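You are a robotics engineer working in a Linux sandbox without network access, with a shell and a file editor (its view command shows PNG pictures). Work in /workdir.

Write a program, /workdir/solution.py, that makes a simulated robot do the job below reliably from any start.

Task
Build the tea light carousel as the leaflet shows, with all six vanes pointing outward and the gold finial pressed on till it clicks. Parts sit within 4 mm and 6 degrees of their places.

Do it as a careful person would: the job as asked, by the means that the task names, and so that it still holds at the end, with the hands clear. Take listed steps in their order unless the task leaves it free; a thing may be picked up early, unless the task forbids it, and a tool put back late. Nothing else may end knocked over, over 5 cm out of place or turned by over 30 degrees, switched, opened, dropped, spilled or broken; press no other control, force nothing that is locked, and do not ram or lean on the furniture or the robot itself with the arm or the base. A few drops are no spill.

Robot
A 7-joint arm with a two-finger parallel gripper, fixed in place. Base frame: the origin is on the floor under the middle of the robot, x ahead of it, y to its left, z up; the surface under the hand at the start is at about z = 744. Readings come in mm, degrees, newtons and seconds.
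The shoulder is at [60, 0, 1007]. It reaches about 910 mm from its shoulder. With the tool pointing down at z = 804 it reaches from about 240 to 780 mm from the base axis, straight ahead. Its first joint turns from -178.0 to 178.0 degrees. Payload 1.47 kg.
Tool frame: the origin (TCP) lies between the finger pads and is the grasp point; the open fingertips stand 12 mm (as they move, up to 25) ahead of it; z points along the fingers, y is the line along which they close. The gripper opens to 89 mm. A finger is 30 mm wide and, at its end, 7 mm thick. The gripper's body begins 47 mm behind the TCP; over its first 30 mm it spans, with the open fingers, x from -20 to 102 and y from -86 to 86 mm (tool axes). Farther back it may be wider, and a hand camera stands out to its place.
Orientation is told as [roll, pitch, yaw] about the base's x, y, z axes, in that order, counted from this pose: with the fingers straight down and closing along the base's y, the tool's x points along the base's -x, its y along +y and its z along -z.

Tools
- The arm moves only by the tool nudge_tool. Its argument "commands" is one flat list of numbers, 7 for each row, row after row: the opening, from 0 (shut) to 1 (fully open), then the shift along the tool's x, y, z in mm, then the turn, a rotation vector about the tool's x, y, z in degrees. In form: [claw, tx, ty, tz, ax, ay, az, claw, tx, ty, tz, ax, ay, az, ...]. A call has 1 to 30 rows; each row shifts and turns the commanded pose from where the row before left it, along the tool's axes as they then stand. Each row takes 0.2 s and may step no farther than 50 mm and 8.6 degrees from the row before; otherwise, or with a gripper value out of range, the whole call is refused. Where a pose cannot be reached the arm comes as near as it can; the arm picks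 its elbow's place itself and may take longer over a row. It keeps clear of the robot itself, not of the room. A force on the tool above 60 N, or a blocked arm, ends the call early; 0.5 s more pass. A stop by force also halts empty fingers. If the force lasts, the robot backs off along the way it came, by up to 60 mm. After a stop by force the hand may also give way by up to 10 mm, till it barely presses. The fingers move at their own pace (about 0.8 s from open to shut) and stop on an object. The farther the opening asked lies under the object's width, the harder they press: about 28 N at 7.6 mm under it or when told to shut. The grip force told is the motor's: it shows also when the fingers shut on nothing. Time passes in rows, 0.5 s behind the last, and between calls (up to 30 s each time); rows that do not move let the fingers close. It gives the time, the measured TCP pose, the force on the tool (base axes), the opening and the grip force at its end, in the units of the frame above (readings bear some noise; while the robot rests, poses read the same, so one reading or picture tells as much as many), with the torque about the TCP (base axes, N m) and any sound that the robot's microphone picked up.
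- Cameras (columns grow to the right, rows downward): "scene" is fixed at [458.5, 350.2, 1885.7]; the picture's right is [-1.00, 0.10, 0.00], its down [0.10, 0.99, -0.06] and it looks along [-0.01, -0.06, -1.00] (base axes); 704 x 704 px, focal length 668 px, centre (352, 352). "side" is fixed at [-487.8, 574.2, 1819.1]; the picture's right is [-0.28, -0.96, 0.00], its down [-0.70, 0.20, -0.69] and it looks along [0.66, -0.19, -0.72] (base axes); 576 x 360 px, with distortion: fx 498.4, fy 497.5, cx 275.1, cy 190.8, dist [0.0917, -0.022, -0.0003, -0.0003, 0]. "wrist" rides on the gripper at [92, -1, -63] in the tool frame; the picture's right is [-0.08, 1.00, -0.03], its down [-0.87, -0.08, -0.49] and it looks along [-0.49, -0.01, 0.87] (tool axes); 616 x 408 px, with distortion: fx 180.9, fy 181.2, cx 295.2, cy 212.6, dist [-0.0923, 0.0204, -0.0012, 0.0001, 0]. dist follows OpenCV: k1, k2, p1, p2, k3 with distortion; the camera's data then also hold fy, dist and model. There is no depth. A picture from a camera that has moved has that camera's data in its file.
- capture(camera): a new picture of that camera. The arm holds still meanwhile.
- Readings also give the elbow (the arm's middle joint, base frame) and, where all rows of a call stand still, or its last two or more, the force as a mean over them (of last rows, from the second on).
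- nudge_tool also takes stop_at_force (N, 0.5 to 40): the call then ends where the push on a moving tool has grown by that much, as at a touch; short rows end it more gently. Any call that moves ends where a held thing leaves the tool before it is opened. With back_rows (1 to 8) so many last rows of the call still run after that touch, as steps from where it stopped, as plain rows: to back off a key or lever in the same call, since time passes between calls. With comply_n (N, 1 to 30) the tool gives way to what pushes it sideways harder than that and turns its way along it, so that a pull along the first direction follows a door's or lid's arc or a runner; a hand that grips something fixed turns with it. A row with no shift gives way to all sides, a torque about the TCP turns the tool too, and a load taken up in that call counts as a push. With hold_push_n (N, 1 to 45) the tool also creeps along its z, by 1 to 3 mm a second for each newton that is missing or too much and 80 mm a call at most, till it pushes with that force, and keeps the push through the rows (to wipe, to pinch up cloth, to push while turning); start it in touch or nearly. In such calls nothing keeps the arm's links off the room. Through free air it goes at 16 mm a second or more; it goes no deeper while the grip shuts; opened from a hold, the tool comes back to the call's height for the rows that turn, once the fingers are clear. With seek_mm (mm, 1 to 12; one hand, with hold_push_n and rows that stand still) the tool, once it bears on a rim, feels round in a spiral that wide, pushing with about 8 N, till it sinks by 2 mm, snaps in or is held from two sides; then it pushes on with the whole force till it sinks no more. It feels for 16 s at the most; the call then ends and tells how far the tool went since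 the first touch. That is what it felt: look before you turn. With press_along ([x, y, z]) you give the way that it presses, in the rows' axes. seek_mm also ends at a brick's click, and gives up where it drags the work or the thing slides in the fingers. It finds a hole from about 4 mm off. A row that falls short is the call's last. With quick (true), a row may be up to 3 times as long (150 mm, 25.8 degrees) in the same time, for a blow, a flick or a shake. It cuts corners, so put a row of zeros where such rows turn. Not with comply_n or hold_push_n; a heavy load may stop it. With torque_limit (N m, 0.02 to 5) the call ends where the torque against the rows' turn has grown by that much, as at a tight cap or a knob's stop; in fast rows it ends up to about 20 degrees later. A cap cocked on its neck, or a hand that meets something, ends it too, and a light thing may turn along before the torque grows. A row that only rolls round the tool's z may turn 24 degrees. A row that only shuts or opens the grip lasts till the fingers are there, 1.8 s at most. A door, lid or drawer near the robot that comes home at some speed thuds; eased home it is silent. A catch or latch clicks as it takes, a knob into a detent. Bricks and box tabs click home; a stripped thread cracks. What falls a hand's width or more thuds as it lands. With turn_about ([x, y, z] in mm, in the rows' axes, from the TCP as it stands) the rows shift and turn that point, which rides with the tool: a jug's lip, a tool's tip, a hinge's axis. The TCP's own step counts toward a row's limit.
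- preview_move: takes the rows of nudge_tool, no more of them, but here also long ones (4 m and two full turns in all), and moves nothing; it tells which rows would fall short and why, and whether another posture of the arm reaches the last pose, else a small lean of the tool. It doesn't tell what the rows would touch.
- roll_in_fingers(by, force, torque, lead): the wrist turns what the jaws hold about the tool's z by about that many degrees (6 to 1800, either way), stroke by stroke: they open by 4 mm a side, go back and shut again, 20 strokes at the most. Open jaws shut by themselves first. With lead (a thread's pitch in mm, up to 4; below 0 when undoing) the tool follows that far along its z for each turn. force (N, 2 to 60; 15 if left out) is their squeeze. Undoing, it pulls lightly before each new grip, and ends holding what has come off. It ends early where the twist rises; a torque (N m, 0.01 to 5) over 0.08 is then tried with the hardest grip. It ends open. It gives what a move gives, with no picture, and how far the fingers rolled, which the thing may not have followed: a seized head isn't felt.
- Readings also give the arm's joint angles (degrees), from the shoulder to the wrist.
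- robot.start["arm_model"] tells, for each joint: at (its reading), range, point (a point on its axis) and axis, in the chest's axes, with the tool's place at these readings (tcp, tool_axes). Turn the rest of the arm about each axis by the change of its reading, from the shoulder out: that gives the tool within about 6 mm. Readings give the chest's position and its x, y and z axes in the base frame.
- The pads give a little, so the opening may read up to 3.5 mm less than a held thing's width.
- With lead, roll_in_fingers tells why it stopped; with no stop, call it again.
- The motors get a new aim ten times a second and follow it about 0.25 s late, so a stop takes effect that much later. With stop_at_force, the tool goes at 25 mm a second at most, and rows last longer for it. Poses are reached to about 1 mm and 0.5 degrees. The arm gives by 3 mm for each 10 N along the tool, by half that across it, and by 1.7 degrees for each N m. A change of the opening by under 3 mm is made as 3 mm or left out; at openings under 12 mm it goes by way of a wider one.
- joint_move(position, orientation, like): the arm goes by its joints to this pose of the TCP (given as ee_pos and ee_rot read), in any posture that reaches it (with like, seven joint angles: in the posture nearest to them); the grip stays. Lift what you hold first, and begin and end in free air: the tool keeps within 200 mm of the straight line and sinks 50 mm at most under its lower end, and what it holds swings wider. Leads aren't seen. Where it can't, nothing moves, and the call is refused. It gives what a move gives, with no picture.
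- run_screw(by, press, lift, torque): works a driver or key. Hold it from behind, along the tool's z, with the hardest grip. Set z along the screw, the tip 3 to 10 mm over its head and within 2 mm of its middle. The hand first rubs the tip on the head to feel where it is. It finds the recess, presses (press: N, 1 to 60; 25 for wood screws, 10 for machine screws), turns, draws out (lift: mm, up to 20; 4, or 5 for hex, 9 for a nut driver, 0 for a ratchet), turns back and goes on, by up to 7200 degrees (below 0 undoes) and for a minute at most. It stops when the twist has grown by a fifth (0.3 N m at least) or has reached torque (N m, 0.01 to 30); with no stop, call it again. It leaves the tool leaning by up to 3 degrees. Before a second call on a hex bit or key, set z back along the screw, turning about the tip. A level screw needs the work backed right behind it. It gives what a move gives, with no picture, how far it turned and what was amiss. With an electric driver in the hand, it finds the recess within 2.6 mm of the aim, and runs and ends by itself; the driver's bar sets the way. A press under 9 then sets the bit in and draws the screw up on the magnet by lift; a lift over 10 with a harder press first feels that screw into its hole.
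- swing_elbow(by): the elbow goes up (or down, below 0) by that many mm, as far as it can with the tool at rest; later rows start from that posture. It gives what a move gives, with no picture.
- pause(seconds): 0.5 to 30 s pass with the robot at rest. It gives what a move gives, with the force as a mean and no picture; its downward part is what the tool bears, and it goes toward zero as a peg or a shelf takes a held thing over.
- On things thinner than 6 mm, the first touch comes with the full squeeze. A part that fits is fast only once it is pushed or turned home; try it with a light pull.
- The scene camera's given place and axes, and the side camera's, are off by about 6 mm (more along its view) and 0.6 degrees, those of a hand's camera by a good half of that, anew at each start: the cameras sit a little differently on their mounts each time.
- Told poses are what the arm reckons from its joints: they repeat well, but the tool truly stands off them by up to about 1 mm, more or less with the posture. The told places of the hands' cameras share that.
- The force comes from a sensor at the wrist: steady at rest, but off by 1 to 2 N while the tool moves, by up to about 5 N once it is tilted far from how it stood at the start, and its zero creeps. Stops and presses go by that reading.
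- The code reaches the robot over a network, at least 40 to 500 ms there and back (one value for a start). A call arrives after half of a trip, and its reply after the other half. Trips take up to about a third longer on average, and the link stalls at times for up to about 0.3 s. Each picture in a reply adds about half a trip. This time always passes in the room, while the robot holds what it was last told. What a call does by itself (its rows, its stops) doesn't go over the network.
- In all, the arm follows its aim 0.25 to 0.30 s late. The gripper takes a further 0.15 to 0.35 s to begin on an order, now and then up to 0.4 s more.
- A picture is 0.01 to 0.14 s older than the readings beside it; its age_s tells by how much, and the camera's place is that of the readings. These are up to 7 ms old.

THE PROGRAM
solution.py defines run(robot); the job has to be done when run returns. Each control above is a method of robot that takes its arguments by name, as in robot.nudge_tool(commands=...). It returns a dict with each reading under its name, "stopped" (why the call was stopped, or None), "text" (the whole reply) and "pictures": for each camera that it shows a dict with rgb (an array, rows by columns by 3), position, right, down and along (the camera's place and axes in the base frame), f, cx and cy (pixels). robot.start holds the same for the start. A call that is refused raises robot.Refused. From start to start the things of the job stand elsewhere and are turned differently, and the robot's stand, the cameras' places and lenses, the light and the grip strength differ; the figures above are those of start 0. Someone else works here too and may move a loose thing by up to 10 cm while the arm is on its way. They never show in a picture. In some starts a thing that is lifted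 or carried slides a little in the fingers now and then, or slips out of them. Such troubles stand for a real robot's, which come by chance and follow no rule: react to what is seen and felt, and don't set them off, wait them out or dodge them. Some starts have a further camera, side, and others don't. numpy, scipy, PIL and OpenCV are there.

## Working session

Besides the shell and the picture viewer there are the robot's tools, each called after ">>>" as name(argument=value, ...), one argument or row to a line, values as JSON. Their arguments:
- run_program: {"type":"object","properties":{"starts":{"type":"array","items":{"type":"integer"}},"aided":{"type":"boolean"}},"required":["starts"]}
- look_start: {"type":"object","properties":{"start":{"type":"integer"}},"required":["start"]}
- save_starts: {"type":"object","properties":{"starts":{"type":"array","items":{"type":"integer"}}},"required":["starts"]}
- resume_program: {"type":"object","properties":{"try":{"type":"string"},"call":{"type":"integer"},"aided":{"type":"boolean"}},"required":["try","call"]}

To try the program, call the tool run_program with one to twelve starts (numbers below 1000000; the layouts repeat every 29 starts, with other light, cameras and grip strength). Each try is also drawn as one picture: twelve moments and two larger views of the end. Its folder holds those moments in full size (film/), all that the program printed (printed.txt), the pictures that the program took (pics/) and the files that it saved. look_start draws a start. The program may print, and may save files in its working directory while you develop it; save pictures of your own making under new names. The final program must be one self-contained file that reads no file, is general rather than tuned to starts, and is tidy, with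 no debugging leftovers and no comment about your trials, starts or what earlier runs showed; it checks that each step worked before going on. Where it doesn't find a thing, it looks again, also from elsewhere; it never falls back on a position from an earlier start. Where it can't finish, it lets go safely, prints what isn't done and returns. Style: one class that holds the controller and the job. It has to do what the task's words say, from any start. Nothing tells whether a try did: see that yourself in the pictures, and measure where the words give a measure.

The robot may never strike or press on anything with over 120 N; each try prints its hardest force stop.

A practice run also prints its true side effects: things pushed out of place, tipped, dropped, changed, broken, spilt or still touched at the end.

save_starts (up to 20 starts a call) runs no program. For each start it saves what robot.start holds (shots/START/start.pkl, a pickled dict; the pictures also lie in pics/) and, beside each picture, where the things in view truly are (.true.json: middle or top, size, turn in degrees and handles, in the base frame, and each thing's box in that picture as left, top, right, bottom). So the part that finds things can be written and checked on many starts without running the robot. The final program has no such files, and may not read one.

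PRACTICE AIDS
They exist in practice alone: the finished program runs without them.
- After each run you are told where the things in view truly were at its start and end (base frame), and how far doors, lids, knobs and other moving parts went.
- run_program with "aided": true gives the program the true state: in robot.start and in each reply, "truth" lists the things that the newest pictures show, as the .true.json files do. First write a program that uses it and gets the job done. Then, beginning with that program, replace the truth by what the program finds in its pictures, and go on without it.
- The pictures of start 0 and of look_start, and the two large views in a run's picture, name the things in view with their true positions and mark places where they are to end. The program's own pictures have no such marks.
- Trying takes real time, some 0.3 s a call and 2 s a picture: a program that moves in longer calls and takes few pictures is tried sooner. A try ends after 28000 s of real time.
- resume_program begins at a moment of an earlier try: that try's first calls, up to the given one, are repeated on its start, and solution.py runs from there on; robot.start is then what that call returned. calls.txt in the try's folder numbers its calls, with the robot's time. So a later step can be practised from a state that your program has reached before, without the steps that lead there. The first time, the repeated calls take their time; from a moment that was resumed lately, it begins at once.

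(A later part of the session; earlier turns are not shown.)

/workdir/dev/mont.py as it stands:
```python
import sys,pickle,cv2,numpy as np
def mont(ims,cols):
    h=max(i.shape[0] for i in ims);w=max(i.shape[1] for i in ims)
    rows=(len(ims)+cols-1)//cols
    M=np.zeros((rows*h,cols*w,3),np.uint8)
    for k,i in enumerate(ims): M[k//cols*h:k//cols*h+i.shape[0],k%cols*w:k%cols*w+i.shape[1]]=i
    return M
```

View /workdir/v/a.png

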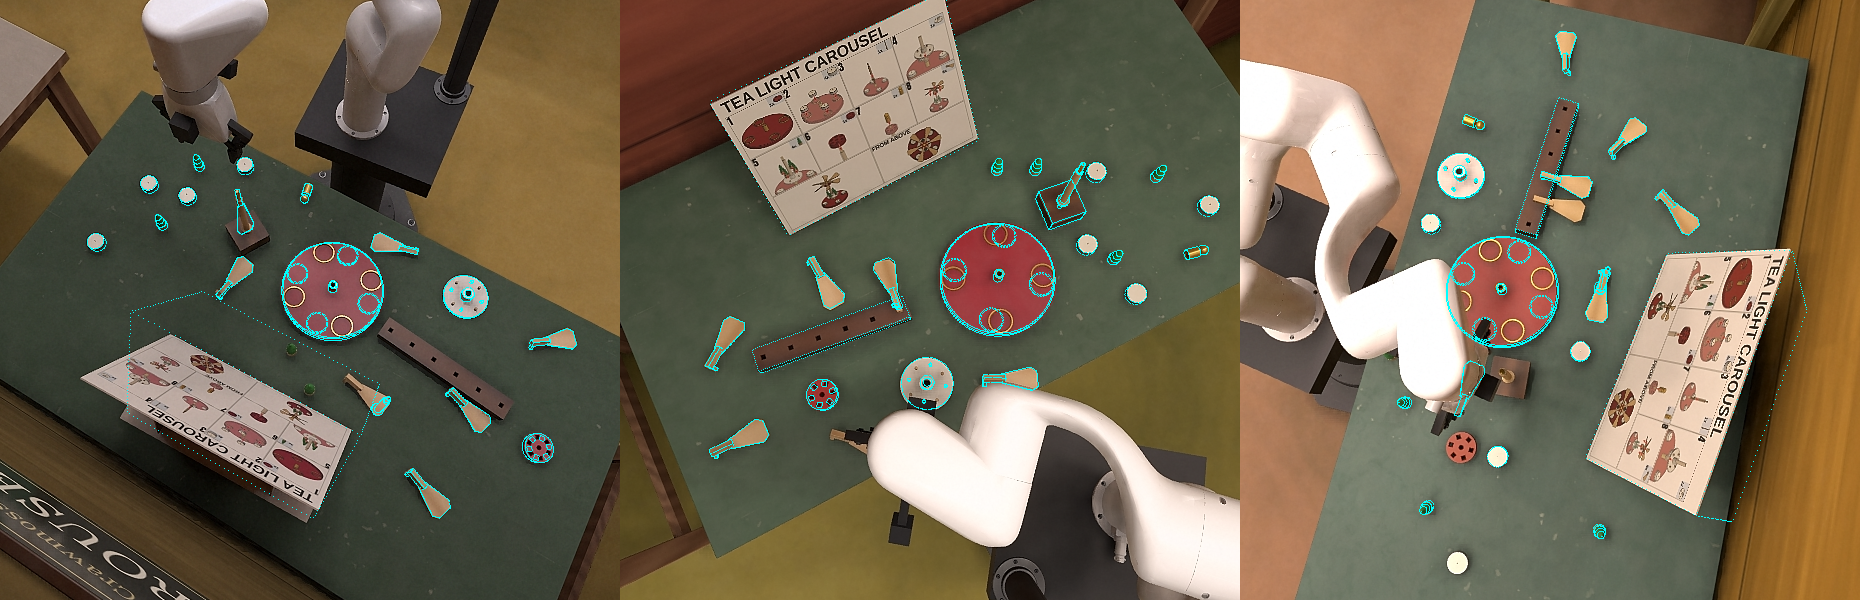

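```bash
cd /workdir; ls; ls dev runs; wc -l dev/*.py; cat dev/head.py dev/geom.py
```

```text
dev
pics
runs
shots
solution.py
start0
v
dev:
base.py
col.py
dims.py
dims2.py
dims3.py
dims4.py
expl.py
fit0.py
geom.py
head.py
kin.py
mont.py
shapes.py
t1.py
tl.py
view.py
view0.py

runs:
002_start0
003_start4
004_start4
   36 dev/base.py
   32 dev/col.py
   67 dev/dims.py
   14 dev/dims2.py
   17 dev/dims3.py
   21 dev/dims4.py
   22 dev/expl.py
   36 dev/fit0.py
  132 dev/geom.py
   82 dev/head.py
   75 dev/kin.py
    7 dev/mont.py
  113 dev/shapes.py
   21 dev/t1.py
   18 dev/tl.py
  207 dev/view.py
   38 dev/view0.py
  938 total
import copy
from collections import namedtuple
from functools import cached_property, lru_cache

import cv2
import numpy as np
from scipy.optimize import least_squares
from scipy.spatial import cKDTree
from scipy.spatial.transform import Rotation

UP = np.array([0.0, 0.0, 1.0])
FINGERS_DOWN = np.diag([-1.0, 1.0, -1.0])
FULL_OPENING = 88.8

# The kit's measures in mm for a base of 224 mm, each from its part's own origin.
BASE_TOP, RING_TOP, SOCKET_TOP, RING_ORBIT = 19.7, 24.5, 49.5, 85.0
COLLAR_TOP, SHAFT_TOP, PIN_TOP, BLOCK_TOP = 7.0, 141.6, 171.1, 40.0
DISC_TOP, PEG_TOP, PEG_ORBIT = 5.9, 14.6, 35.0
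HUB_TOP, HOLE_ORBIT, FINIAL_TOP = 15.8, 20.0, 44.9
STEM_HALF, VANE_PEG = 5.9, 19.4

# Colour classes: mean and spread of log(R/G), log(B/G) and log(G), each taken against the table's.
PAINTS = [
    ("table", (0.00, 0.00, 0.00), (0.06, 0.09, 0.25)),
    ("table", (0.04, -0.03, -0.45), (0.07, 0.11, 0.35)),
    ("green", (-0.47, -0.46, 0.00), (0.17, 0.19, 0.45)),
    ("red", (1.15, 0.18, -0.55), (0.24, 0.17, 0.45)),
    ("red", (0.78, 0.18, 0.05), (0.13, 0.11, 0.22)),
    ("wood", (0.37, -0.09, 0.55), (0.07, 0.10, 0.25)),
    ("wood", (0.43, -0.24, 0.15), (0.07, 0.11, 0.28)),
    ("brown", (0.53, 0.02, -0.35), (0.12, 0.15, 0.36)),
    ("gold", (0.45, -0.85, 0.20), (0.12, 0.35, 0.50)),
    ("white", (0.22, 0.15, 0.75), (0.05, 0.08, 0.28)),
    ("grey", (0.18, 0.15, -0.40), (0.07, 0.10, 0.70)),
]

ROUND = ("base", "turntable", "hub", "spindle", "tea light", "tree", "finial")

Fit = namedtuple("Fit", "pose support covariance")


def unit(v):
    return v / np.maximum(np.linalg.norm(v, axis=-1, keepdims=True), 1e-12)


def turn(vector):
    """Rotation matrix of a rotation vector in degrees."""
    return Rotation.from_rotvec(vector, degrees=True).as_matrix()


def turn_of(R):
    return Rotation.from_matrix(R).as_rotvec(degrees=True)


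def rx(a):
    return turn([a, 0, 0])


def ry(a):
    return turn([0, a, 0])


def rz(a):
    return turn([0, 0, a])


def toward(azimuth):
    a = np.radians(azimuth)
    return np.stack([np.cos(a), np.sin(a), 0 * a], -1)


def azimuth_of(v):
    return float(np.degrees(np.arctan2(v[1], v[0])))


def wrap(angle, period=360.0):
    return (angle + period / 2) % period - period / 2


def hand(azimuth, lean=0.0):
    """Fingers down with the camera toward the azimuth; a positive lean lowers the camera."""
    return rz(azimuth) @ np.diag([1.0, -1.0, -1.0]) @ ry(-lean)
class Pose:
    """A place and axes; poses chain with @."""

    def __init__(self, p=(0, 0, 0), R=None):
        self.p = np.array(p, float)
        self.R = np.eye(3) if R is None else np.array(R, float)

    def __matmul__(self, other):
        return Pose(self.p + self.R @ other.p, self.R @ other.R)

    def __call__(self, points):
        return np.asarray(points, float) @ self.R.T + self.p

    def inv(self):
        return Pose(-self.p @ self.R, self.R.T)

    def shifted(self, by):
        return Pose(self.p + by, self.R)

    def raised(self, by):
        return self.shifted(by * UP)

    def twisted(self, twist):
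        """Shifted by twist[:3] and turned about its own place by twist[3:], in outer axes."""
        return Pose(self.p + twist[:3], turn(twist[3:]) @ self.R)


class Solid:
    """A convex body lofted through polygons, with points along its edges."""

    def __init__(self, rings, paint, pitch=2.0, mark=False):
        rings = np.array(rings, float)
        self.rings, self.paint, self.pitch, self.mark = rings, paint, pitch, mark
        self.corners = rings.reshape(-1, 3)
        self.middle = middle = self.corners.mean(0)
        self.radius = np.linalg.norm(self.corners - middle, axis=1).max()
        after = np.roll(rings, -1, 1)

        def outward(normals, at):
            return unit(normals) * np.sign(((at - middle) * normals).sum(-1, keepdims=True))

        sides = outward(np.cross(after[1:] - rings[:-1], rings[1:] - after[:-1]), rings[:-1])
        ends = rings[[0, -1]]
        caps = outward(np.cross(ends, np.roll(ends, -1, 1)).sum(1), ends[:, 0])
        self.normals = np.vstack([sides.reshape(-1, 3), caps])
        self.offsets = (self.normals * np.vstack([rings[:-1].reshape(-1, 3), ends[:, 0]])).sum(1)
        tiers = np.concatenate([np.broadcast_to(caps[0], sides[:1].shape), sides,
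                                np.broadcast_to(caps[1], sides[:1].shape)])
        around = np.stack([rings, after, tiers[:-1], tiers[1:]], 2)
        along = np.stack([rings[:-1], rings[1:], sides, np.roll(sides, 1, 1)], 2)
        if mark:
            edges = around[-1][:, [0, 1, 3, 3]]
        else:
            edges = np.vstack([around.reshape(-1, 4, 3), along.reshape(-1, 4, 3)])
        counts = np.maximum(1, (np.linalg.norm(edges[:, 1] - edges[:, 0], axis=1) / pitch + 0.437).astype(int))
        share = np.concatenate([(np.arange(n) + 0.5) / n for n in counts])[:, None]
        a, b, left, right = np.repeat(edges, counts, 0).transpose(1, 0, 2)
        self.edges = np.stack([a + share * (b - a), unit(b - a), left, right], 1)

    def placed(self, pose):
        return Solid(pose(self.rings), self.paint, self.pitch, self.mark)

    def distance(self, points):
        return (points @ self.normals.T - self.offsets).max(-1)

    def hides(self, points, eye, grow):
        """Which points this body, grown by so much, hides from the eye."""
        start = points @ self.normals.T - self.offsets - grow
        slope = (eye - points) @ self.normals.T
        at = -start / np.where(np.abs(slope) < 1e-9, 1e-9, slope)
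        enters = np.where(slope <= -1e-9, at, 0).max(1, initial=0)
        leaves = np.where(slope > -1e-9, at, 1).min(1, initial=1)
        return enters < leaves


def lathe(profile, paint, at=(0, 0), sides=None, **more):
    """A round body from (radius, height) pairs."""
    sides = sides or int(np.clip(10 * np.sqrt(max(r for r, _ in profile)) + 0.37, 16, 96))
    circle = toward(np.arange(sides) * 360 / sides)
    return Solid([r * circle + [at[0], at[1], z] for r, z in profile], paint, **more)


def prism(outline, low, high, paint, **more):
    return Solid([[(x, y, z) for x, y in outline] for z in (low, high)], paint, **more)


def box(xs, ys, zs, paint, **more):
    return prism([(xs[0], ys[0]), (xs[1], ys[0]), (xs[1], ys[1]), (xs[0], ys[1])], *zs, paint, **more)


def round_hole(radius, z, at=(0, 0)):
    return lathe([(radius, z - 0.1), (radius, z)], "hole", at, mark=True)


def square_hole(x, half, z):
    return box((x - half, x + half), (-half, half), (z - 0.1, z), "hole", mark=True)


class Shape:
    """A union of convex bodies, with the rims of its holes as marks."""

    def __init__(self, parts, scale=1.0):
        parts = [Solid(s.rings * scale, s.paint, s.pitch * scale, s.mark) for s in parts]
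        self.solids = [s for s in parts if not s.mark]
        self.edges = np.vstack([s.edges for s in parts])
        self.paints = np.concatenate([[s.paint] * len(s.edges) for s in parts])
        fold = (self.edges[:, 2] * self.edges[:, 3]).sum(1)
        self.sharp = (fold < 0.82) | (self.paints == "hole")
        self.corners = np.vstack([s.corners for s in self.solids])
        self.middle = (self.corners.min(0) + self.corners.max(0)) / 2
        self.radius = np.linalg.norm(self.corners - self.middle, axis=1).max()

    def hides(self, points, eye, grow):
        hidden, rays = np.zeros(len(points), bool), unit(points - eye)
        for solid in self.solids:
            to_middle = solid.middle - eye
            ask = ~hidden & (to_middle @ to_middle - (rays @ to_middle) ** 2 < (solid.radius + 2 * abs(grow)) ** 2)
            if ask.any():
                hidden[ask] = solid.hides(points[ask], eye, grow)
        return hidden

    def seen_edges(self, pose, view, blockers=(), among=True):
        """Indices of the edge points that show as lines in the view."""
        eye = pose.inv()(view.at)
        facing = ((eye - self.edges[:, :1]) * self.edges[:, 2:]).sum(2) > 0
        index = np.flatnonzero(among & np.where(self.sharp, facing.any(1), facing[:, 0] != facing[:, 1]))
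        index = index[view.shows(pose(self.edges[index, 0]))]
        index = index[~self.hides(self.edges[index, 0], eye, -0.12)]
        for shape, place in blockers:
            local = place.inv()
            index = index[~shape.hides((local @ pose)(self.edges[index, 0]), local(view.at), 1.2)]
        return index
```

```bash
cd /workdir; cat dev/shapes.py dev/kin.py
```

```text
def ball(radius, z):
    return [(max(radius * np.cos(a), 0.05), z + radius * np.sin(a)) for a in np.radians(np.arange(-90, 91, 15))]


def resting(z=0.0, pitch=0.0, roll=0.0):
    return Pose([0, 0, z], ry(pitch) @ rx(roll))


class Kind:
    """One sort of thing: its shape, its main colour and the ways in which it can lie.

    period is the turn about its own z that leaves it unchanged, 0 for any turn."""

    def __init__(self, name, scale, parts, paint, count=1, period=0, rests=(resting(),), face=None):
        self.name, self.paint, self.count, self.period = name, paint, count, period
        self.shape = Shape(parts, scale)
        self.rests = [Pose(rest.p * scale, rest.R) for rest in rests]
        painted = Shape(face, scale).solids if face else [s for s in self.shape.solids if s.paint == paint]
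        self.face = [np.vstack([s.corners, s.edges[::7, 0]]) for s in painted]


def make_kinds(scale):
    """The kit and the things around it, in mm for a base of 224 mm."""
    quarters = toward(np.arange(0, 360, 90))
    base = [lathe([(112, 0), (112, 16.5), (109.3, 19.7)], "red"),
            lathe([(9, 19.7), (9, SOCKET_TOP)], "gold"), round_hole(5.95, SOCKET_TOP)]
    for at in RING_ORBIT * quarters:
        base += [lathe([(23.05, 19.7), (23.05, 24.5)], "gold", at), round_hole(20.6, 24.5, at)]
    spindle = [lathe([(3, -34), (4, -32), (4, 0)], "gold"), lathe([(12, 0), (12, COLLAR_TOP)], "wood"),
               lathe([(7, COLLAR_TOP), (7, SHAFT_TOP - 2), (6, SHAFT_TOP)], "wood", pitch=3),
               lathe([(3.9, SHAFT_TOP), (3.9, PIN_TOP - 2), (2.9, PIN_TOP)], "gold")]
    turntable = [lathe([(48.9, 0), (48.9, DISC_TOP)], "white"), lathe([(13, DISC_TOP), (13, 27.7)], "white"),
                 round_hole(7.5, 27.7)]
    turntable += [lathe([(2.9, DISC_TOP), (2.9, PEG_TOP - 1), (2.3, PEG_TOP)], "wood", at)
                  for at in PEG_ORBIT * quarters]
    tree = [lathe([(10.95, 0), (10.95, 16)], "wood"), lathe([(10.65, 16), (6, 29.7)], "green"),
            lathe([(8.9, 29.7), (3.95, 43.7)], "green"), lathe([(6.8, 43.7), (0.6, 58)], "green")]
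    hub = [lathe([(28.5, 0), (28.5, HUB_TOP)], "red")]
    hub += [square_hole(HOLE_ORBIT, half, z).placed(Pose(R=rz(a)))
            for a in range(0, 360, 60) for half, z in ((4.65, HUB_TOP), (3.5, HUB_TOP - 1.3))]
    finial = [lathe([(9.95, 0), (9.95, 24), (5.4, 26.8)], "gold"), lathe(ball(9.65, FINIAL_TOP - 9.65), "gold")]
    square = np.array([(-1, -1, 0), (1, -1, 0), (1, 1, 0), (-1, 1, 0)])
    blade = [(31.4, -9), (88.1, -22.8), (100, -14.9), (100, 14.9), (88.1, 22.8), (31.4, 9)]
    vane = [box((-4.9, 37.1), (-5, 5), (-STEM_HALF, STEM_HALF), "wood"),
            Solid([half * square - z * UP for half, z in ((2.3, VANE_PEG), (3, VANE_PEG - 1), (3, STEM_HALF))], "wood"),
            prism(blade, -1, 1, "wood").placed(Pose(R=rx(30)))]
    leaflet, sheet = ([Solid([[(0, y, 0), (156, y, 257), (x, y, z)] for y in (-212, 212)], "white", pitch=10)]
                      for x, z in ((290, 0), (157, 256)))
    kinds = [
        Kind("leaflet", 1.0, leaflet, "white", period=360, face=sheet),
        Kind("base", scale, base, "red", period=90),
        Kind("rack", scale, [box((-150, 150), (-22, 22), (-13, 13), "brown", pitch=4)], "brown", period=180,
             rests=(resting(13), resting(22, roll=90))),
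        Kind("block", scale, [box((-35.5, 35.5), (-35.5, 35.5), (0, BLOCK_TOP), "brown")], "brown", period=90),
        Kind("turntable", scale, turntable, "white", period=90),
        Kind("hub", scale, hub, "red", period=60),
        Kind("spindle", scale, spindle, "wood", rests=(resting(BLOCK_TOP), resting(12.2, 92.1))),
        Kind("vane", scale, vane, "wood", 6, 360,
             (resting(18.6, 10, -29), resting(16.6, 7.4, -41), resting(32, 2), resting(7.8, 4, 150))),
        Kind("tea light", scale, [lathe([(18.95, 0), (18.95, 15.4)], "white")], "white", 4,
             face=[lathe([(18.95, 14), (18.95, 15.4)], "white")]),
        Kind("tree", scale, tree, "green", 4, rests=(resting(), resting(12, 95))),
        Kind("finial", scale, finial, "gold", rests=(resting(9.95, 90), resting())),
    ]
    return {kind.name: kind for kind in kinds}


def tip_ahead(opening):
    """How far the fingertips stand ahead of the TCP; they swing on 55 mm links."""
    return np.sqrt(55**2 - (opening / 2 - 9) ** 2) - 29.9


@lru_cache(maxsize=None)
def gripper_shape(opening):
    """Fingers, links and body in the tool frame."""
    half, tip = opening / 2, tip_ahead(opening)
    swing = np.arcsin((half - 9) / 55) + np.radians(26.5)
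    inner = [(half + 1, tip - 41), (half + 15, tip - 41), (half + 16, tip - 50), (27, -77), (13, -77)]
    outer = [(half + 15, tip - 42), (half + 31, tip - 56), (35 + 58 * np.sin(swing), 58 * np.cos(swing) - 91), (38, -96)]
    parts = []
    for side in (1, -1):
        parts += [box((-15, 15), (side * half, side * (half + 6.5)), (tip - 41, tip), "grey"),
                  box((-8, 8), (side * (half + 6), side * (half + 13)), (tip - 44, tip - 12), "grey")]
        parts += [Solid([[(x, side * y, z) for y, z in outline] for x in (-width, width)], "grey")
                  for outline, width in ((inner, 15), (outer, 7))]
    parts.append(Solid([[(-x, -52, z), (x, -52, z), (x, 52, z), (-x, 52, z)] for x, z in ((21, -45), (38, -150))], "white"))
    parts.append(box((-56, -28), (-27, 27), (-122, -80), "grey"))
    return Shape(parts)


def skin(solids, pitch=7.0):
    """Points all over the surfaces of convex bodies."""
    points = []
    for solid in solids:
        spans = [np.arange(lo + 1, hi, pitch) for lo, hi in zip(solid.corners.min(0), solid.corners.max(0))]
        grid = np.stack(np.meshgrid(*spans), -1).reshape(-1, 3)
        depth = grid @ solid.normals.T - solid.offsets
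        nearest, depth = depth.argmax(1), depth.max(1)
        shell = (depth < 0) & (depth > -pitch)
        creases = solid.edges[(solid.edges[:, 2] * solid.edges[:, 3]).sum(1) < 0.82, 0]
        points += [(grid - depth[:, None] * solid.normals[nearest])[shell], solid.corners, creases[::3]]
    return np.vstack(points)


class Thing:
    """A thing on the table; its pose is None while it is not known."""

    def __init__(self, kind):
        self.kind = kind
        self.pose = None
        self.seen_close = False
        self.parent = None
        self.slot = None
class Arm:
    """Kinematics of the arm, batched over postures."""

    def __init__(self, start):
        model = start["arm_model"]
        points = np.array(model["point"] + [model["tcp"]], float)
        axes = unit(np.array(model["axis"], float))
        tool = np.array(model["tool_axes"], float).T
        for j, angle in enumerate(model["at"]):
            back = turn(-angle * axes[j])
            points[j + 1:] = (points[j + 1:] - points[j]) @ back.T + points[j]
            axes[j + 1:] = axes[j + 1:] @ back.T
            tool = back @ tool
        self.shoulder = points[0] + np.array(start["chest position"], float)
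        self.links = np.diff(points, axis=0)
        self.axes = axes
        self.cross = np.array([np.cross(np.eye(3), a) for a in axes])
        self.tool = Rotation.from_matrix(tool).as_matrix()
        self.low, self.high = np.array(model["range"], float).T

    def forward(self, q):
        """Joint points (the TCP last), joint axes and tool axes for postures q."""
        a = np.radians(np.atleast_2d(q))
        R = np.broadcast_to(np.eye(3), (len(a), 3, 3))
        points, axes = [np.broadcast_to(self.shoulder, (len(a), 3))], []
        for j, K in enumerate(self.cross):
            axes.append(R @ self.axes[j])
            s, c = np.sin(a[:, j, None, None]), np.cos(a[:, j, None, None])
            R = R @ (np.eye(3) + s * K + (1 - c) * (K @ K))
            points.append(points[-1] + R @ self.links[j])
        return np.stack(points, 1), np.stack(axes, 1), R @ self.tool

    def seed(self, p, R):
        """An elbow-up posture near each pose."""
        wrist = p - 247 * R[:, :, 2] - self.shoulder
        heading = np.arctan2(wrist[:, 1], wrist[:, 0])
        ahead = np.stack([np.cos(heading), np.sin(heading), 0 * heading], 1)
        pitch = np.arctan2((R[:, :, 2] * ahead).sum(1), -R[:, 2, 2])
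        r = np.hypot(wrist[:, 0], wrist[:, 1]) - 76 * np.cos(pitch)
        h = wrist[:, 2] - 76 * np.sin(pitch)
        d = np.clip(np.hypot(r, h), 120, 640)
        upper, fore = 297.7, 351.2
        q = np.zeros((len(p), 7))
        q[:, 0] = np.degrees(heading)
        q[:, 1] = np.degrees(np.arctan2(r, h) - np.arccos((upper**2 + d**2 - fore**2) / (2 * upper * d))) - 10.2
        q[:, 3] = 202.9 - np.degrees(np.arccos((upper**2 + fore**2 - d**2) / (2 * upper * fore)))
        q[:, 5] = 180 - np.degrees(pitch) - q[:, 1] - q[:, 3]
        rest = self.forward(q)[2].transpose(0, 2, 1) @ R
        q[:, 6] = np.degrees(np.arctan2(rest[:, 1, 0] - rest[:, 0, 1], rest[:, 0, 0] + rest[:, 1, 1]))
        return q

    def solve(self, p, R, q=None):
        """Postures for the poses, and how awkward each is (inf where out of reach)."""
        p, R = np.reshape(p, (-1, 3)).astype(float), np.reshape(R, (-1, 3, 3))
        q = self.seed(p, R) if q is None else np.array(np.broadcast_to(q, (len(p), 7)), float)
        low, high = self.low + 10, self.high - 10
        low[3] = 36
        ease = np.tile([1, 1, 0.35, 1, 1, 1, 1.0], (len(q), 1))
        for _ in range(22):
            q = np.clip(q, low, high)
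            points, axes, now = self.forward(q)
            J = np.concatenate([np.cross(axes, points[:, -1:] - points[:, :-1]) / 300, axes], 2).transpose(0, 2, 1)
            miss = np.concatenate([(p - points[:, -1]) / 300,
                                   Rotation.from_matrix(R @ now.transpose(0, 2, 1)).as_rotvec()], 1)
            free = ease
            for _ in range(2):
                W = J * free[:, None]
                step = np.linalg.solve(W @ J.transpose(0, 2, 1) + 1e-3 * np.eye(6), miss[..., None])
                step = (W.transpose(0, 2, 1) @ step)[..., 0]
                free = ease * ~((q <= low) & (step < 0) | (q >= high) & (step > 0))
            q = q + np.degrees(step) / np.maximum(1, np.abs(step).max(1, keepdims=True) / 0.3)
        q = np.clip(q, low, high)
        nimble = np.linalg.svd(J, compute_uv=False)[:, -1]
        awkward = (0.1 / nimble) ** 2 + (q[:, 2] / 50) ** 2 + (q[:, 4] / 100) ** 2 + (q[:, 6] / 160) ** 6
        return q, np.where(np.abs(miss).max(1) < 2e-3, awkward, np.inf)
```

```bash
cd /workdir; cat dev/view.py dev/tl.py dev/t1.py dev/expl.py
```

```text
def sample(image, pixels):
    """Bilinear values of an image at pixels of any array shape."""
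    flat = np.asarray(pixels, np.float32).reshape(-1, 2)
    padded = np.zeros((-(-max(len(flat), 1) // 1024) * 1024, 2), np.float32)
    padded[:len(flat)] = flat
    values = cv2.remap(image, padded.reshape(-1, 1024, 2), None, cv2.INTER_LINEAR, borderMode=cv2.BORDER_REPLICATE)
    return values.reshape(len(padded), -1)[:len(flat)].reshape(np.shape(pixels)[:-1] + image.shape[2:])


def crop(image, corner, size):
    """A window of an image, with zeros beyond its border."""
    shift = np.array([[1, 0, -corner[0]], [0, 1, -corner[1]]], float)
    return cv2.warpAffine(image, shift, (int(size[0]), int(size[1])), flags=cv2.INTER_NEAREST)


def grown(mask, by):
    return cv2.dilate(mask.astype(np.uint8), cv2.getStructuringElement(cv2.MORPH_ELLIPSE, (2 * by + 1,) * 2)) > 0


class View:
    """One picture with its camera; the columns of R are right, down and along."""

    def __init__(self, picture):
        self.rgb = np.asarray(picture["rgb"], np.float32)
        self.size = np.array(self.rgb.shape[1::-1])
        self.at = np.array(picture["position"], float)
        self.R = Rotation.from_matrix(np.stack([picture[k] for k in ("right", "down", "along")], 1)).as_matrix()
        self.f = np.array([picture["f"], picture.get("fy", picture["f"])], float)
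        self.centre = np.array([picture["cx"], picture["cy"]], float) - 0.5
        self.dist = np.array(picture.get("dist", np.zeros(5)), float)
        radii = np.linspace(0, 3, 301)
        bent = radii * (1 + radii**2 * (self.dist[0] + radii**2 * (self.dist[1] + radii**2 * self.dist[4])))
        sound = np.cumprod((np.gradient(bent, radii) > 0.3) & (bent < 0.9 * self.size.max() / self.f[0])) > 0
        self.widest = radii[sound][-1]
        self.close = False
        self.robot = []

    def moved(self, pose):
        other = copy.copy(self)
        other.at, other.R = pose.p, pose.R
        return other

    def project(self, points):
        c = (points - self.at) @ self.R
        depth = np.maximum(c[..., 2], np.hypot(c[..., 0], c[..., 1]) / 6 + 1e-6)
        x, y = c[..., 0] / depth, c[..., 1] / depth
        k1, k2, p1, p2, k3 = self.dist
        r2 = np.minimum(x * x + y * y, self.widest**2)
        k = 1 + r2 * (k1 + r2 * (k2 + r2 * k3))
        bent = np.stack([x * k + 2 * p1 * x * y + p2 * (r2 + 2 * x * x),
                         y * k + p1 * (r2 + 2 * y * y) + 2 * p2 * x * y], -1)
        return bent * self.f + self.centre

    def rays(self, pixels):
        bent = ((np.asarray(pixels, float) - self.centre) / self.f).reshape(-1, 1, 2)
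        xy = cv2.undistortPointsIter(bent, np.eye(3), self.dist, None, None, (cv2.TERM_CRITERIA_COUNT, 20, 0))[:, 0]
        return unit(np.c_[xy, np.ones(len(xy))] @ self.R.T)

    def on_level(self, pixels, z):
        """Where the pixels' rays come down to a height; far away for those that do not."""
        rays = self.rays(pixels)
        return self.at + rays * (abs(self.at[2] - z) / np.maximum(-rays[:, 2:], 1e-3))

    def shows(self, points, border=4):
        pixels = self.project(points)
        ahead = (points - self.at) @ self.R[:, 2] > 8
        return ahead & ((pixels >= border) & (pixels < self.size - 1 - border)).all(-1)

    def pixels_per_mm(self, point):
        return self.f[0] / max((point - self.at) @ self.R[:, 2], 40)

    @cached_property
    def paints(self):
        """For each colour class, how likely each pixel is of it."""
        logs = np.log(cv2.GaussianBlur(self.rgb, (0, 0), 0.7) + 4)
        tones = np.dstack([logs[..., 0] - logs[..., 1], logs[..., 2] - logs[..., 1], logs[..., 1]])
        some = tones[::3, ::3].reshape(-1, 3)
        green = some[(some[:, 0] + 0.35 * some[:, 1] < -0.11) & (some[:, 1] > -0.55) & (some[:, 2] > 3.4)]
        tones -= np.median(green, 0) if len(green) > 200 else np.array([-0.18, -0.25, 4.45], np.float32)
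        odds = {}
        for name, mean, spread in PAINTS:
            away = (((tones - np.float32(mean)) / np.float32(spread)) ** 2).sum(2)
            odds[name] = odds.get(name, 0) + (1 + away / 12) ** -7.5 / np.float32(np.prod(spread))
        total = sum(odds.values()) + 1e-12
        paints = {name: odd / total for name, odd in odds.items()}
        near_gold = np.minimum(1, 4 * cv2.GaussianBlur(paints["gold"], (0, 0), 2.5))
        paints["gold"] = paints["gold"] + paints["wood"] * near_gold
        return paints

    def outline(self, bodies, pose, pad=0):
        """The mask of convex bodies, given by their points, and the pixel of its corner."""
        hulls = [np.clip(self.project(pose(points)), -200, self.size + 200) for points in bodies]
        corner = np.floor(np.vstack(hulls).min(0)).astype(int) - pad
        size = np.ceil(np.vstack(hulls).max(0)).astype(int) + pad + 1 - corner
        fine = np.zeros(3 * size[::-1], np.uint8)
        for hull in hulls:
            cv2.fillConvexPoly(fine, cv2.convexHull(np.round(3 * (hull - corner) + 1).astype(np.int32)), 1)
        return fine[1::3, 1::3] > 0, corner

    def covered_by(self, shape, pose, grow):
        mask, corner = self.outline([np.vstack([s.corners, s.edges[::5, 0]]) for s in shape.solids], pose, grow)
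        return crop(grown(mask, grow).astype(np.uint8), -corner, self.size) > 0

    def slide(self, kind, pose, likeness, reach):
        """Slides a thing on its level to where its colour fills its outline best; gives the score too."""
        middle = pose(np.vstack(kind.face).mean(0))
        zoom = self.pixels_per_mm(middle)
        rim, reach = int(np.clip(4 * zoom, 2, 6)), int(np.ceil(reach * zoom))
        mask, corner = self.outline(kind.face, pose, rim)
        ring = grown(mask, rim) & ~mask
        kernel = (mask / max(mask.sum(), 1) - 0.7 * ring / max(ring.sum(), 1)).astype(np.float32)
        window = crop(likeness, corner - reach, np.array(mask.shape[::-1]) + 2 * reach)
        _, score, _, best = cv2.minMaxLoc(cv2.matchTemplate(window, kernel, cv2.TM_CCORR))
        pixel = self.project(middle)
        before, after = self.on_level([pixel, pixel + best - reach], middle[2])
        return score, pose.shifted((after - before) * [1, 1, 0])

    def match_edges(self, points, tangents, reach):
        """For model edge points: the picture's nearest edge as an offset along a normal, a weight, a polarity."""
        pixels = self.project(points)
        along = unit(self.project(points + 0.2 * tangents) - pixels)
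        across = along[:, ::-1] * [1, -1]
        span = np.ceil(2 * reach + 1.5)
        steps = np.arange(-span, span + 0.1, 0.5)
        grid = (pixels[:, None, None] + steps[:, None, None] * across[:, None, None]
                + np.array([-1.0, 0, 1])[:, None] * along[:, None, None])
        colours = sample(self.rgb, grid).mean(2)
        change = colours[:, 2:] - colours[:, :-2]
        grey = change.mean(2)
        slope = np.sqrt(grey**2 + 2 * ((change - grey[..., None]) ** 2).sum(2))
        steps, before, here, after = steps[2:-2], slope[:, :-2], slope[:, 1:-1], slope[:, 2:]
        merit = np.where((here >= before) & (here > after), here / (here + 15), 0) * np.exp(-0.5 * (steps / reach) ** 2)
        peak = np.arange(len(points)), merit.argmax(1)
        a, b, c = before[peak], here[peak], after[peak]
        offset = steps[peak[1]] + 0.25 * np.clip((c - a) / np.maximum(2 * b - a - c, 1e-6), -1, 1)
        weight = np.clip((b - 3) / 9, 0, 1) * (merit[peak] > 0)
        pairs = cKDTree(pixels).query_pairs(4.0, output_type="ndarray")
        i, j = pairs.T
        apart = np.abs(((pixels[i] - pixels[j]) * across[i]).sum(1))
        alone = np.ones(len(points))
        alone[pairs[(np.abs((along[i] * along[j]).sum(1)) > 0.9) & (apart > 0.8) & (apart < 2.8)]] = 0.3
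        return offset, across, weight, alone, grey[:, 1:-1][peak] / np.maximum(b, 1e-6)

    def edge_motion(self, points, across, pivot):
        """Pixels that edge points move along their normals for a twist of their body."""
        pixels = self.project(points)
        pull = np.stack([((self.project(points + 0.01 * e) - pixels) * across).sum(1) / 0.01 for e in np.eye(3)], 1)
        return np.hstack([pull, np.radians(np.cross(points - pivot, pull))])

    def fit(self, shape, pose, spread, blockers=(), prior=None, reaches=(3, 2, 1.5, 1, 1)):
        """Lays a shape's edges on the picture's; spread is how far each twist may stray from the prior."""
        prior = prior or pose
        stiffness = np.diag(1 / np.append(spread, 0.2) ** 2)
        support, information, index = 0.0, stiffness, None
        for step, reach in enumerate(reaches):
            if step % 2 == 0:
                index = shape.seen_edges(pose, self, [*self.robot, *blockers])
            if len(index) < 12:
                return Fit(pose, 0.0, np.linalg.inv(stiffness)[:6, :6])
            points = pose(shape.edges[index, 0])
            offset, across, weight, alone, polarity = self.match_edges(points, shape.edges[index, 1] @ pose.R.T, reach)
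            support = float((alone * weight * np.exp(-((offset / 0.8) ** 2))).sum() / (alone.sum() + 5))
            weight = alone * weight / (1 + (offset / (0.6 * reach)) ** 2) ** 2
            weight *= 4 * min(1, 80 / max(weight.sum(), 1))
            J = np.c_[self.edge_motion(points, across, pose.p), polarity]
            strayed = np.r_[pose.p - prior.p, turn_of(pose.R @ prior.R.T), 0]
            information = J.T @ (J * weight[:, None]) + stiffness
            pose = pose.twisted(np.linalg.solve(information, J.T @ (weight * offset) - stiffness @ strayed)[:6])
        return Fit(pose, support, np.linalg.inv(information)[:6, :6])

    def best_turn(self, kind, pose, blockers):
        """The turn of a round thing about its axis at which its holes, pegs or rings show."""
        shape, scores = kind.shape, []
        poses = [pose @ Pose(R=rz(a)) for a in np.arange(-kind.period / 2, kind.period / 2, 2.5)]
        for turned in poses:
            index = shape.seen_edges(turned, self, [*self.robot, *blockers], shape.paints != kind.paint)
            if len(index) < 12:
                scores.append(0)
                continue
            offset, _, weight, _, _ = self.match_edges(turned(shape.edges[index, 0]), shape.edges[index, 1] @ turned.R.T, 1.5)
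            scores.append((weight * np.exp(-((offset / 1.5) ** 2))).sum() / (len(index) + 10))
        return poses[int(np.argmax(scores))]

    def search(self, kind, likeness, level, near=None, reach=np.inf):
        """Scored poses for a kind of thing at the patches of its colour, the best for each patch and way of lying."""
        count, labels, stats, middles = cv2.connectedComponentsWithStats((likeness > 0.5).astype(np.uint8))
        found = []
        for stat, middle in zip(stats[1:], middles[1:]):
            for rest in kind.rests if stat[cv2.CC_STAT_AREA] >= 12 else ():
                centre = rest(max(kind.face, key=lambda points: np.ptp(points, axis=0).sum()).mean(0))
                spot = self.on_level([middle], level + centre[2])[0]
                if np.linalg.norm(spot - self.at) > 2500 or near is not None and np.linalg.norm((spot - near)[:2]) > reach:
                    continue

                def lying(yaw):
                    return Pose(spot, rz(yaw)) @ rest.shifted(-centre)

                if not 0.3 < stat[cv2.CC_STAT_AREA] / max(self.outline(kind.face, lying(0))[0].sum(), 1) < 5:
                    continue
                upright = rest.R[2, 2] > 0.9999
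                yaws = [0] if upright and kind.name in ROUND else np.arange(0, kind.period if upright else 360, 10)
                tries = [self.slide(kind, lying(yaw), likeness, 4 + 0.4 * kind.shape.radius) for yaw in yaws]
                pose = max(tries, key=lambda scored: scored[0])[1]
                pivot = pose(kind.shape.middle)
                turns = [Pose(pivot, rz(a)) @ pose.shifted(-pivot) for a in ([0] if len(yaws) == 1 else range(-6, 7, 2))]
                found.append(max((self.slide(kind, p, likeness, 8) for p in turns), key=lambda scored: scored[0]))
        return sorted(found, key=lambda scored: -scored[0])
import sys,pickle,json
sys.path.insert(0,'/workdir/dev')
from mont import mont
for f in ['head','geom','shapes','kin','view']: exec(open(f'/workdir/dev/{f}.py').read())
np.set_printoptions(suppress=True,precision=2,linewidth=200)
def rect(v,o,a,b,ra,rb,k=4,grid=10,gain=1):
    A,Bb=np.meshgrid(np.arange(ra[0],ra[1],1/k),np.arange(rb[1],rb[0],-1/k))
    px=v.project(o+A[...,None]*a+Bb[...,None]*b).astype(np.float32)
    im=cv2.remap(v.rgb,px[...,0],px[...,1],cv2.INTER_CUBIC)
    im=(255*(np.clip(im,0,255)/255)**gain).astype(np.uint8)[:,:,::-1].copy()
    for x in range(int(np.ceil(ra[0]/grid))*grid,ra[1],grid):
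        for y in range(int(np.ceil(rb[0]/grid))*grid,rb[1],grid):
            cv2.circle(im,(int((x-ra[0])*k),int((rb[1]-y)*k)),1,(255,255,0) if x and y else (255,0,255),-1)
    st=grid*int(np.ceil(35/(grid*k)))
    for x in range(int(np.ceil(ra[0]/st))*st,ra[1],st): cv2.putText(im,str(x),(int((x-ra[0])*k)-8,im.shape[0]-3),0,0.35,(0,255,255))
    for y in range(int(np.ceil(rb[0]/st))*st,rb[1],st): cv2.putText(im,str(y),(0,int((rb[1]-y)*k)+4),0,0.35,(0,255,255))
    return im
def V(d): return View(list(d['pictures'].values())[0])
exec(open('/workdir/dev/tl.py').read())
import time
K=make_kinds(0.965);ims=[]
for i in [0,1,3,8,9,16]:
    t0=time.time()
    st=pickle.load(open(f'shots/{i}/start.pkl','rb'));v=View(st['pictures']['scene'])
    tb=cv2.morphologyEx((v.paints['table']>0.5).astype(np.uint8),cv2.MORPH_OPEN,np.ones((9,9)))
    on=np.zeros_like(tb);cv2.fillConvexPoly(on,cv2.convexHull(cv2.findNonZero(tb)),1);free=np.ones(tb.shape,bool)
    im=v.rgb[:,:,::-1].astype(np.uint8).copy();out=[]
    for k in K.values():
        L=v.paints[k.paint]*(free if k.name=='leaflet' else free&(on>0));got=[]
        for sc,p in v.search(k,L,740):
            c=p(k.shape.middle)
            if any(np.linalg.norm(v.project(c)-v.project(q))<0.6*k.shape.radius*v.pixels_per_mm(c) for s,q in got): continue
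            got.append((sc,c))
            if len(got)<=k.count and sc>0.4:
                if k.name not in('rack','block'): free&=~v.covered_by(k.shape,p,1)
                for q in v.project(p(k.shape.edges[k.shape.seen_edges(p,v),0])): im[int(round(q[1])),int(round(q[0]))]=(255,255,0)
        out.append(k.name[:4]+' '+' '.join('%.2f'%s for s,c in got[:k.count])+'|'+' '.join('%.2f'%s for s,c in got[k.count:k.count+1]))
    print(i,'%.1fs'%(time.time()-t0),'; '.join(out));ims.append(im[60:660,40:660])
cv2.imwrite('v/a.png',mont(ims[1::2],3))
import pickle
R0=np.diag([-1.,1,-1])
np.set_printoptions(suppress=True,precision=2,linewidth=200)
class B:
    def __init__(s,robot):
        s.r=robot; s.arm=Arm(robot.start); s.take(robot.start); s.claw=1; s.shots=[]
    def take(s,d):
        s.last=d; s.p=np.array(d['ee_pos'],float); s.R=Rotation.from_euler('xyz',d['ee_rot'],degrees=True).as_matrix()@R0
    def jm(s,p,R):
        q,c=s.arm.solve(p,R)
        if not np.isfinite(c[0]): print('unreachable',p); return False
        try: d=s.r.joint_move(position=list(map(float,p)),orientation=Rotation.from_matrix(R@R0).as_euler('xyz',degrees=True).tolist(),like=q[0].tolist())
        except s.r.Refused as e: print('refused',e); return False
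        s.take(d); print('jm',d['time'],s.p-p,turn_of(s.R@R.T),c,q[0].round(),(np.array(d['joint angles'])-q[0]).round(),d['stopped']); return True
    def grip(s,c):
        s.take(s.r.nudge_tool(commands=[c,0,0,0,0,0,0]))
    def shot(s,name,cam='wrist'):
        d=s.r.capture(camera=cam); d['pose']=(s.p,s.R); d['w']=s.last['gripper_width']
        if cam=='wrist':
            s.take(s.r.pause(seconds=0.5)); print('   drift',s.p-d['pose'][0], s.R.T@(d['pictures'][cam]['position']-s.p)); d['pose']=(s.p,s.R)
        s.shots.append((name,d)); pickle.dump(s.shots,open('shots.pkl','wb'))
        return d
```

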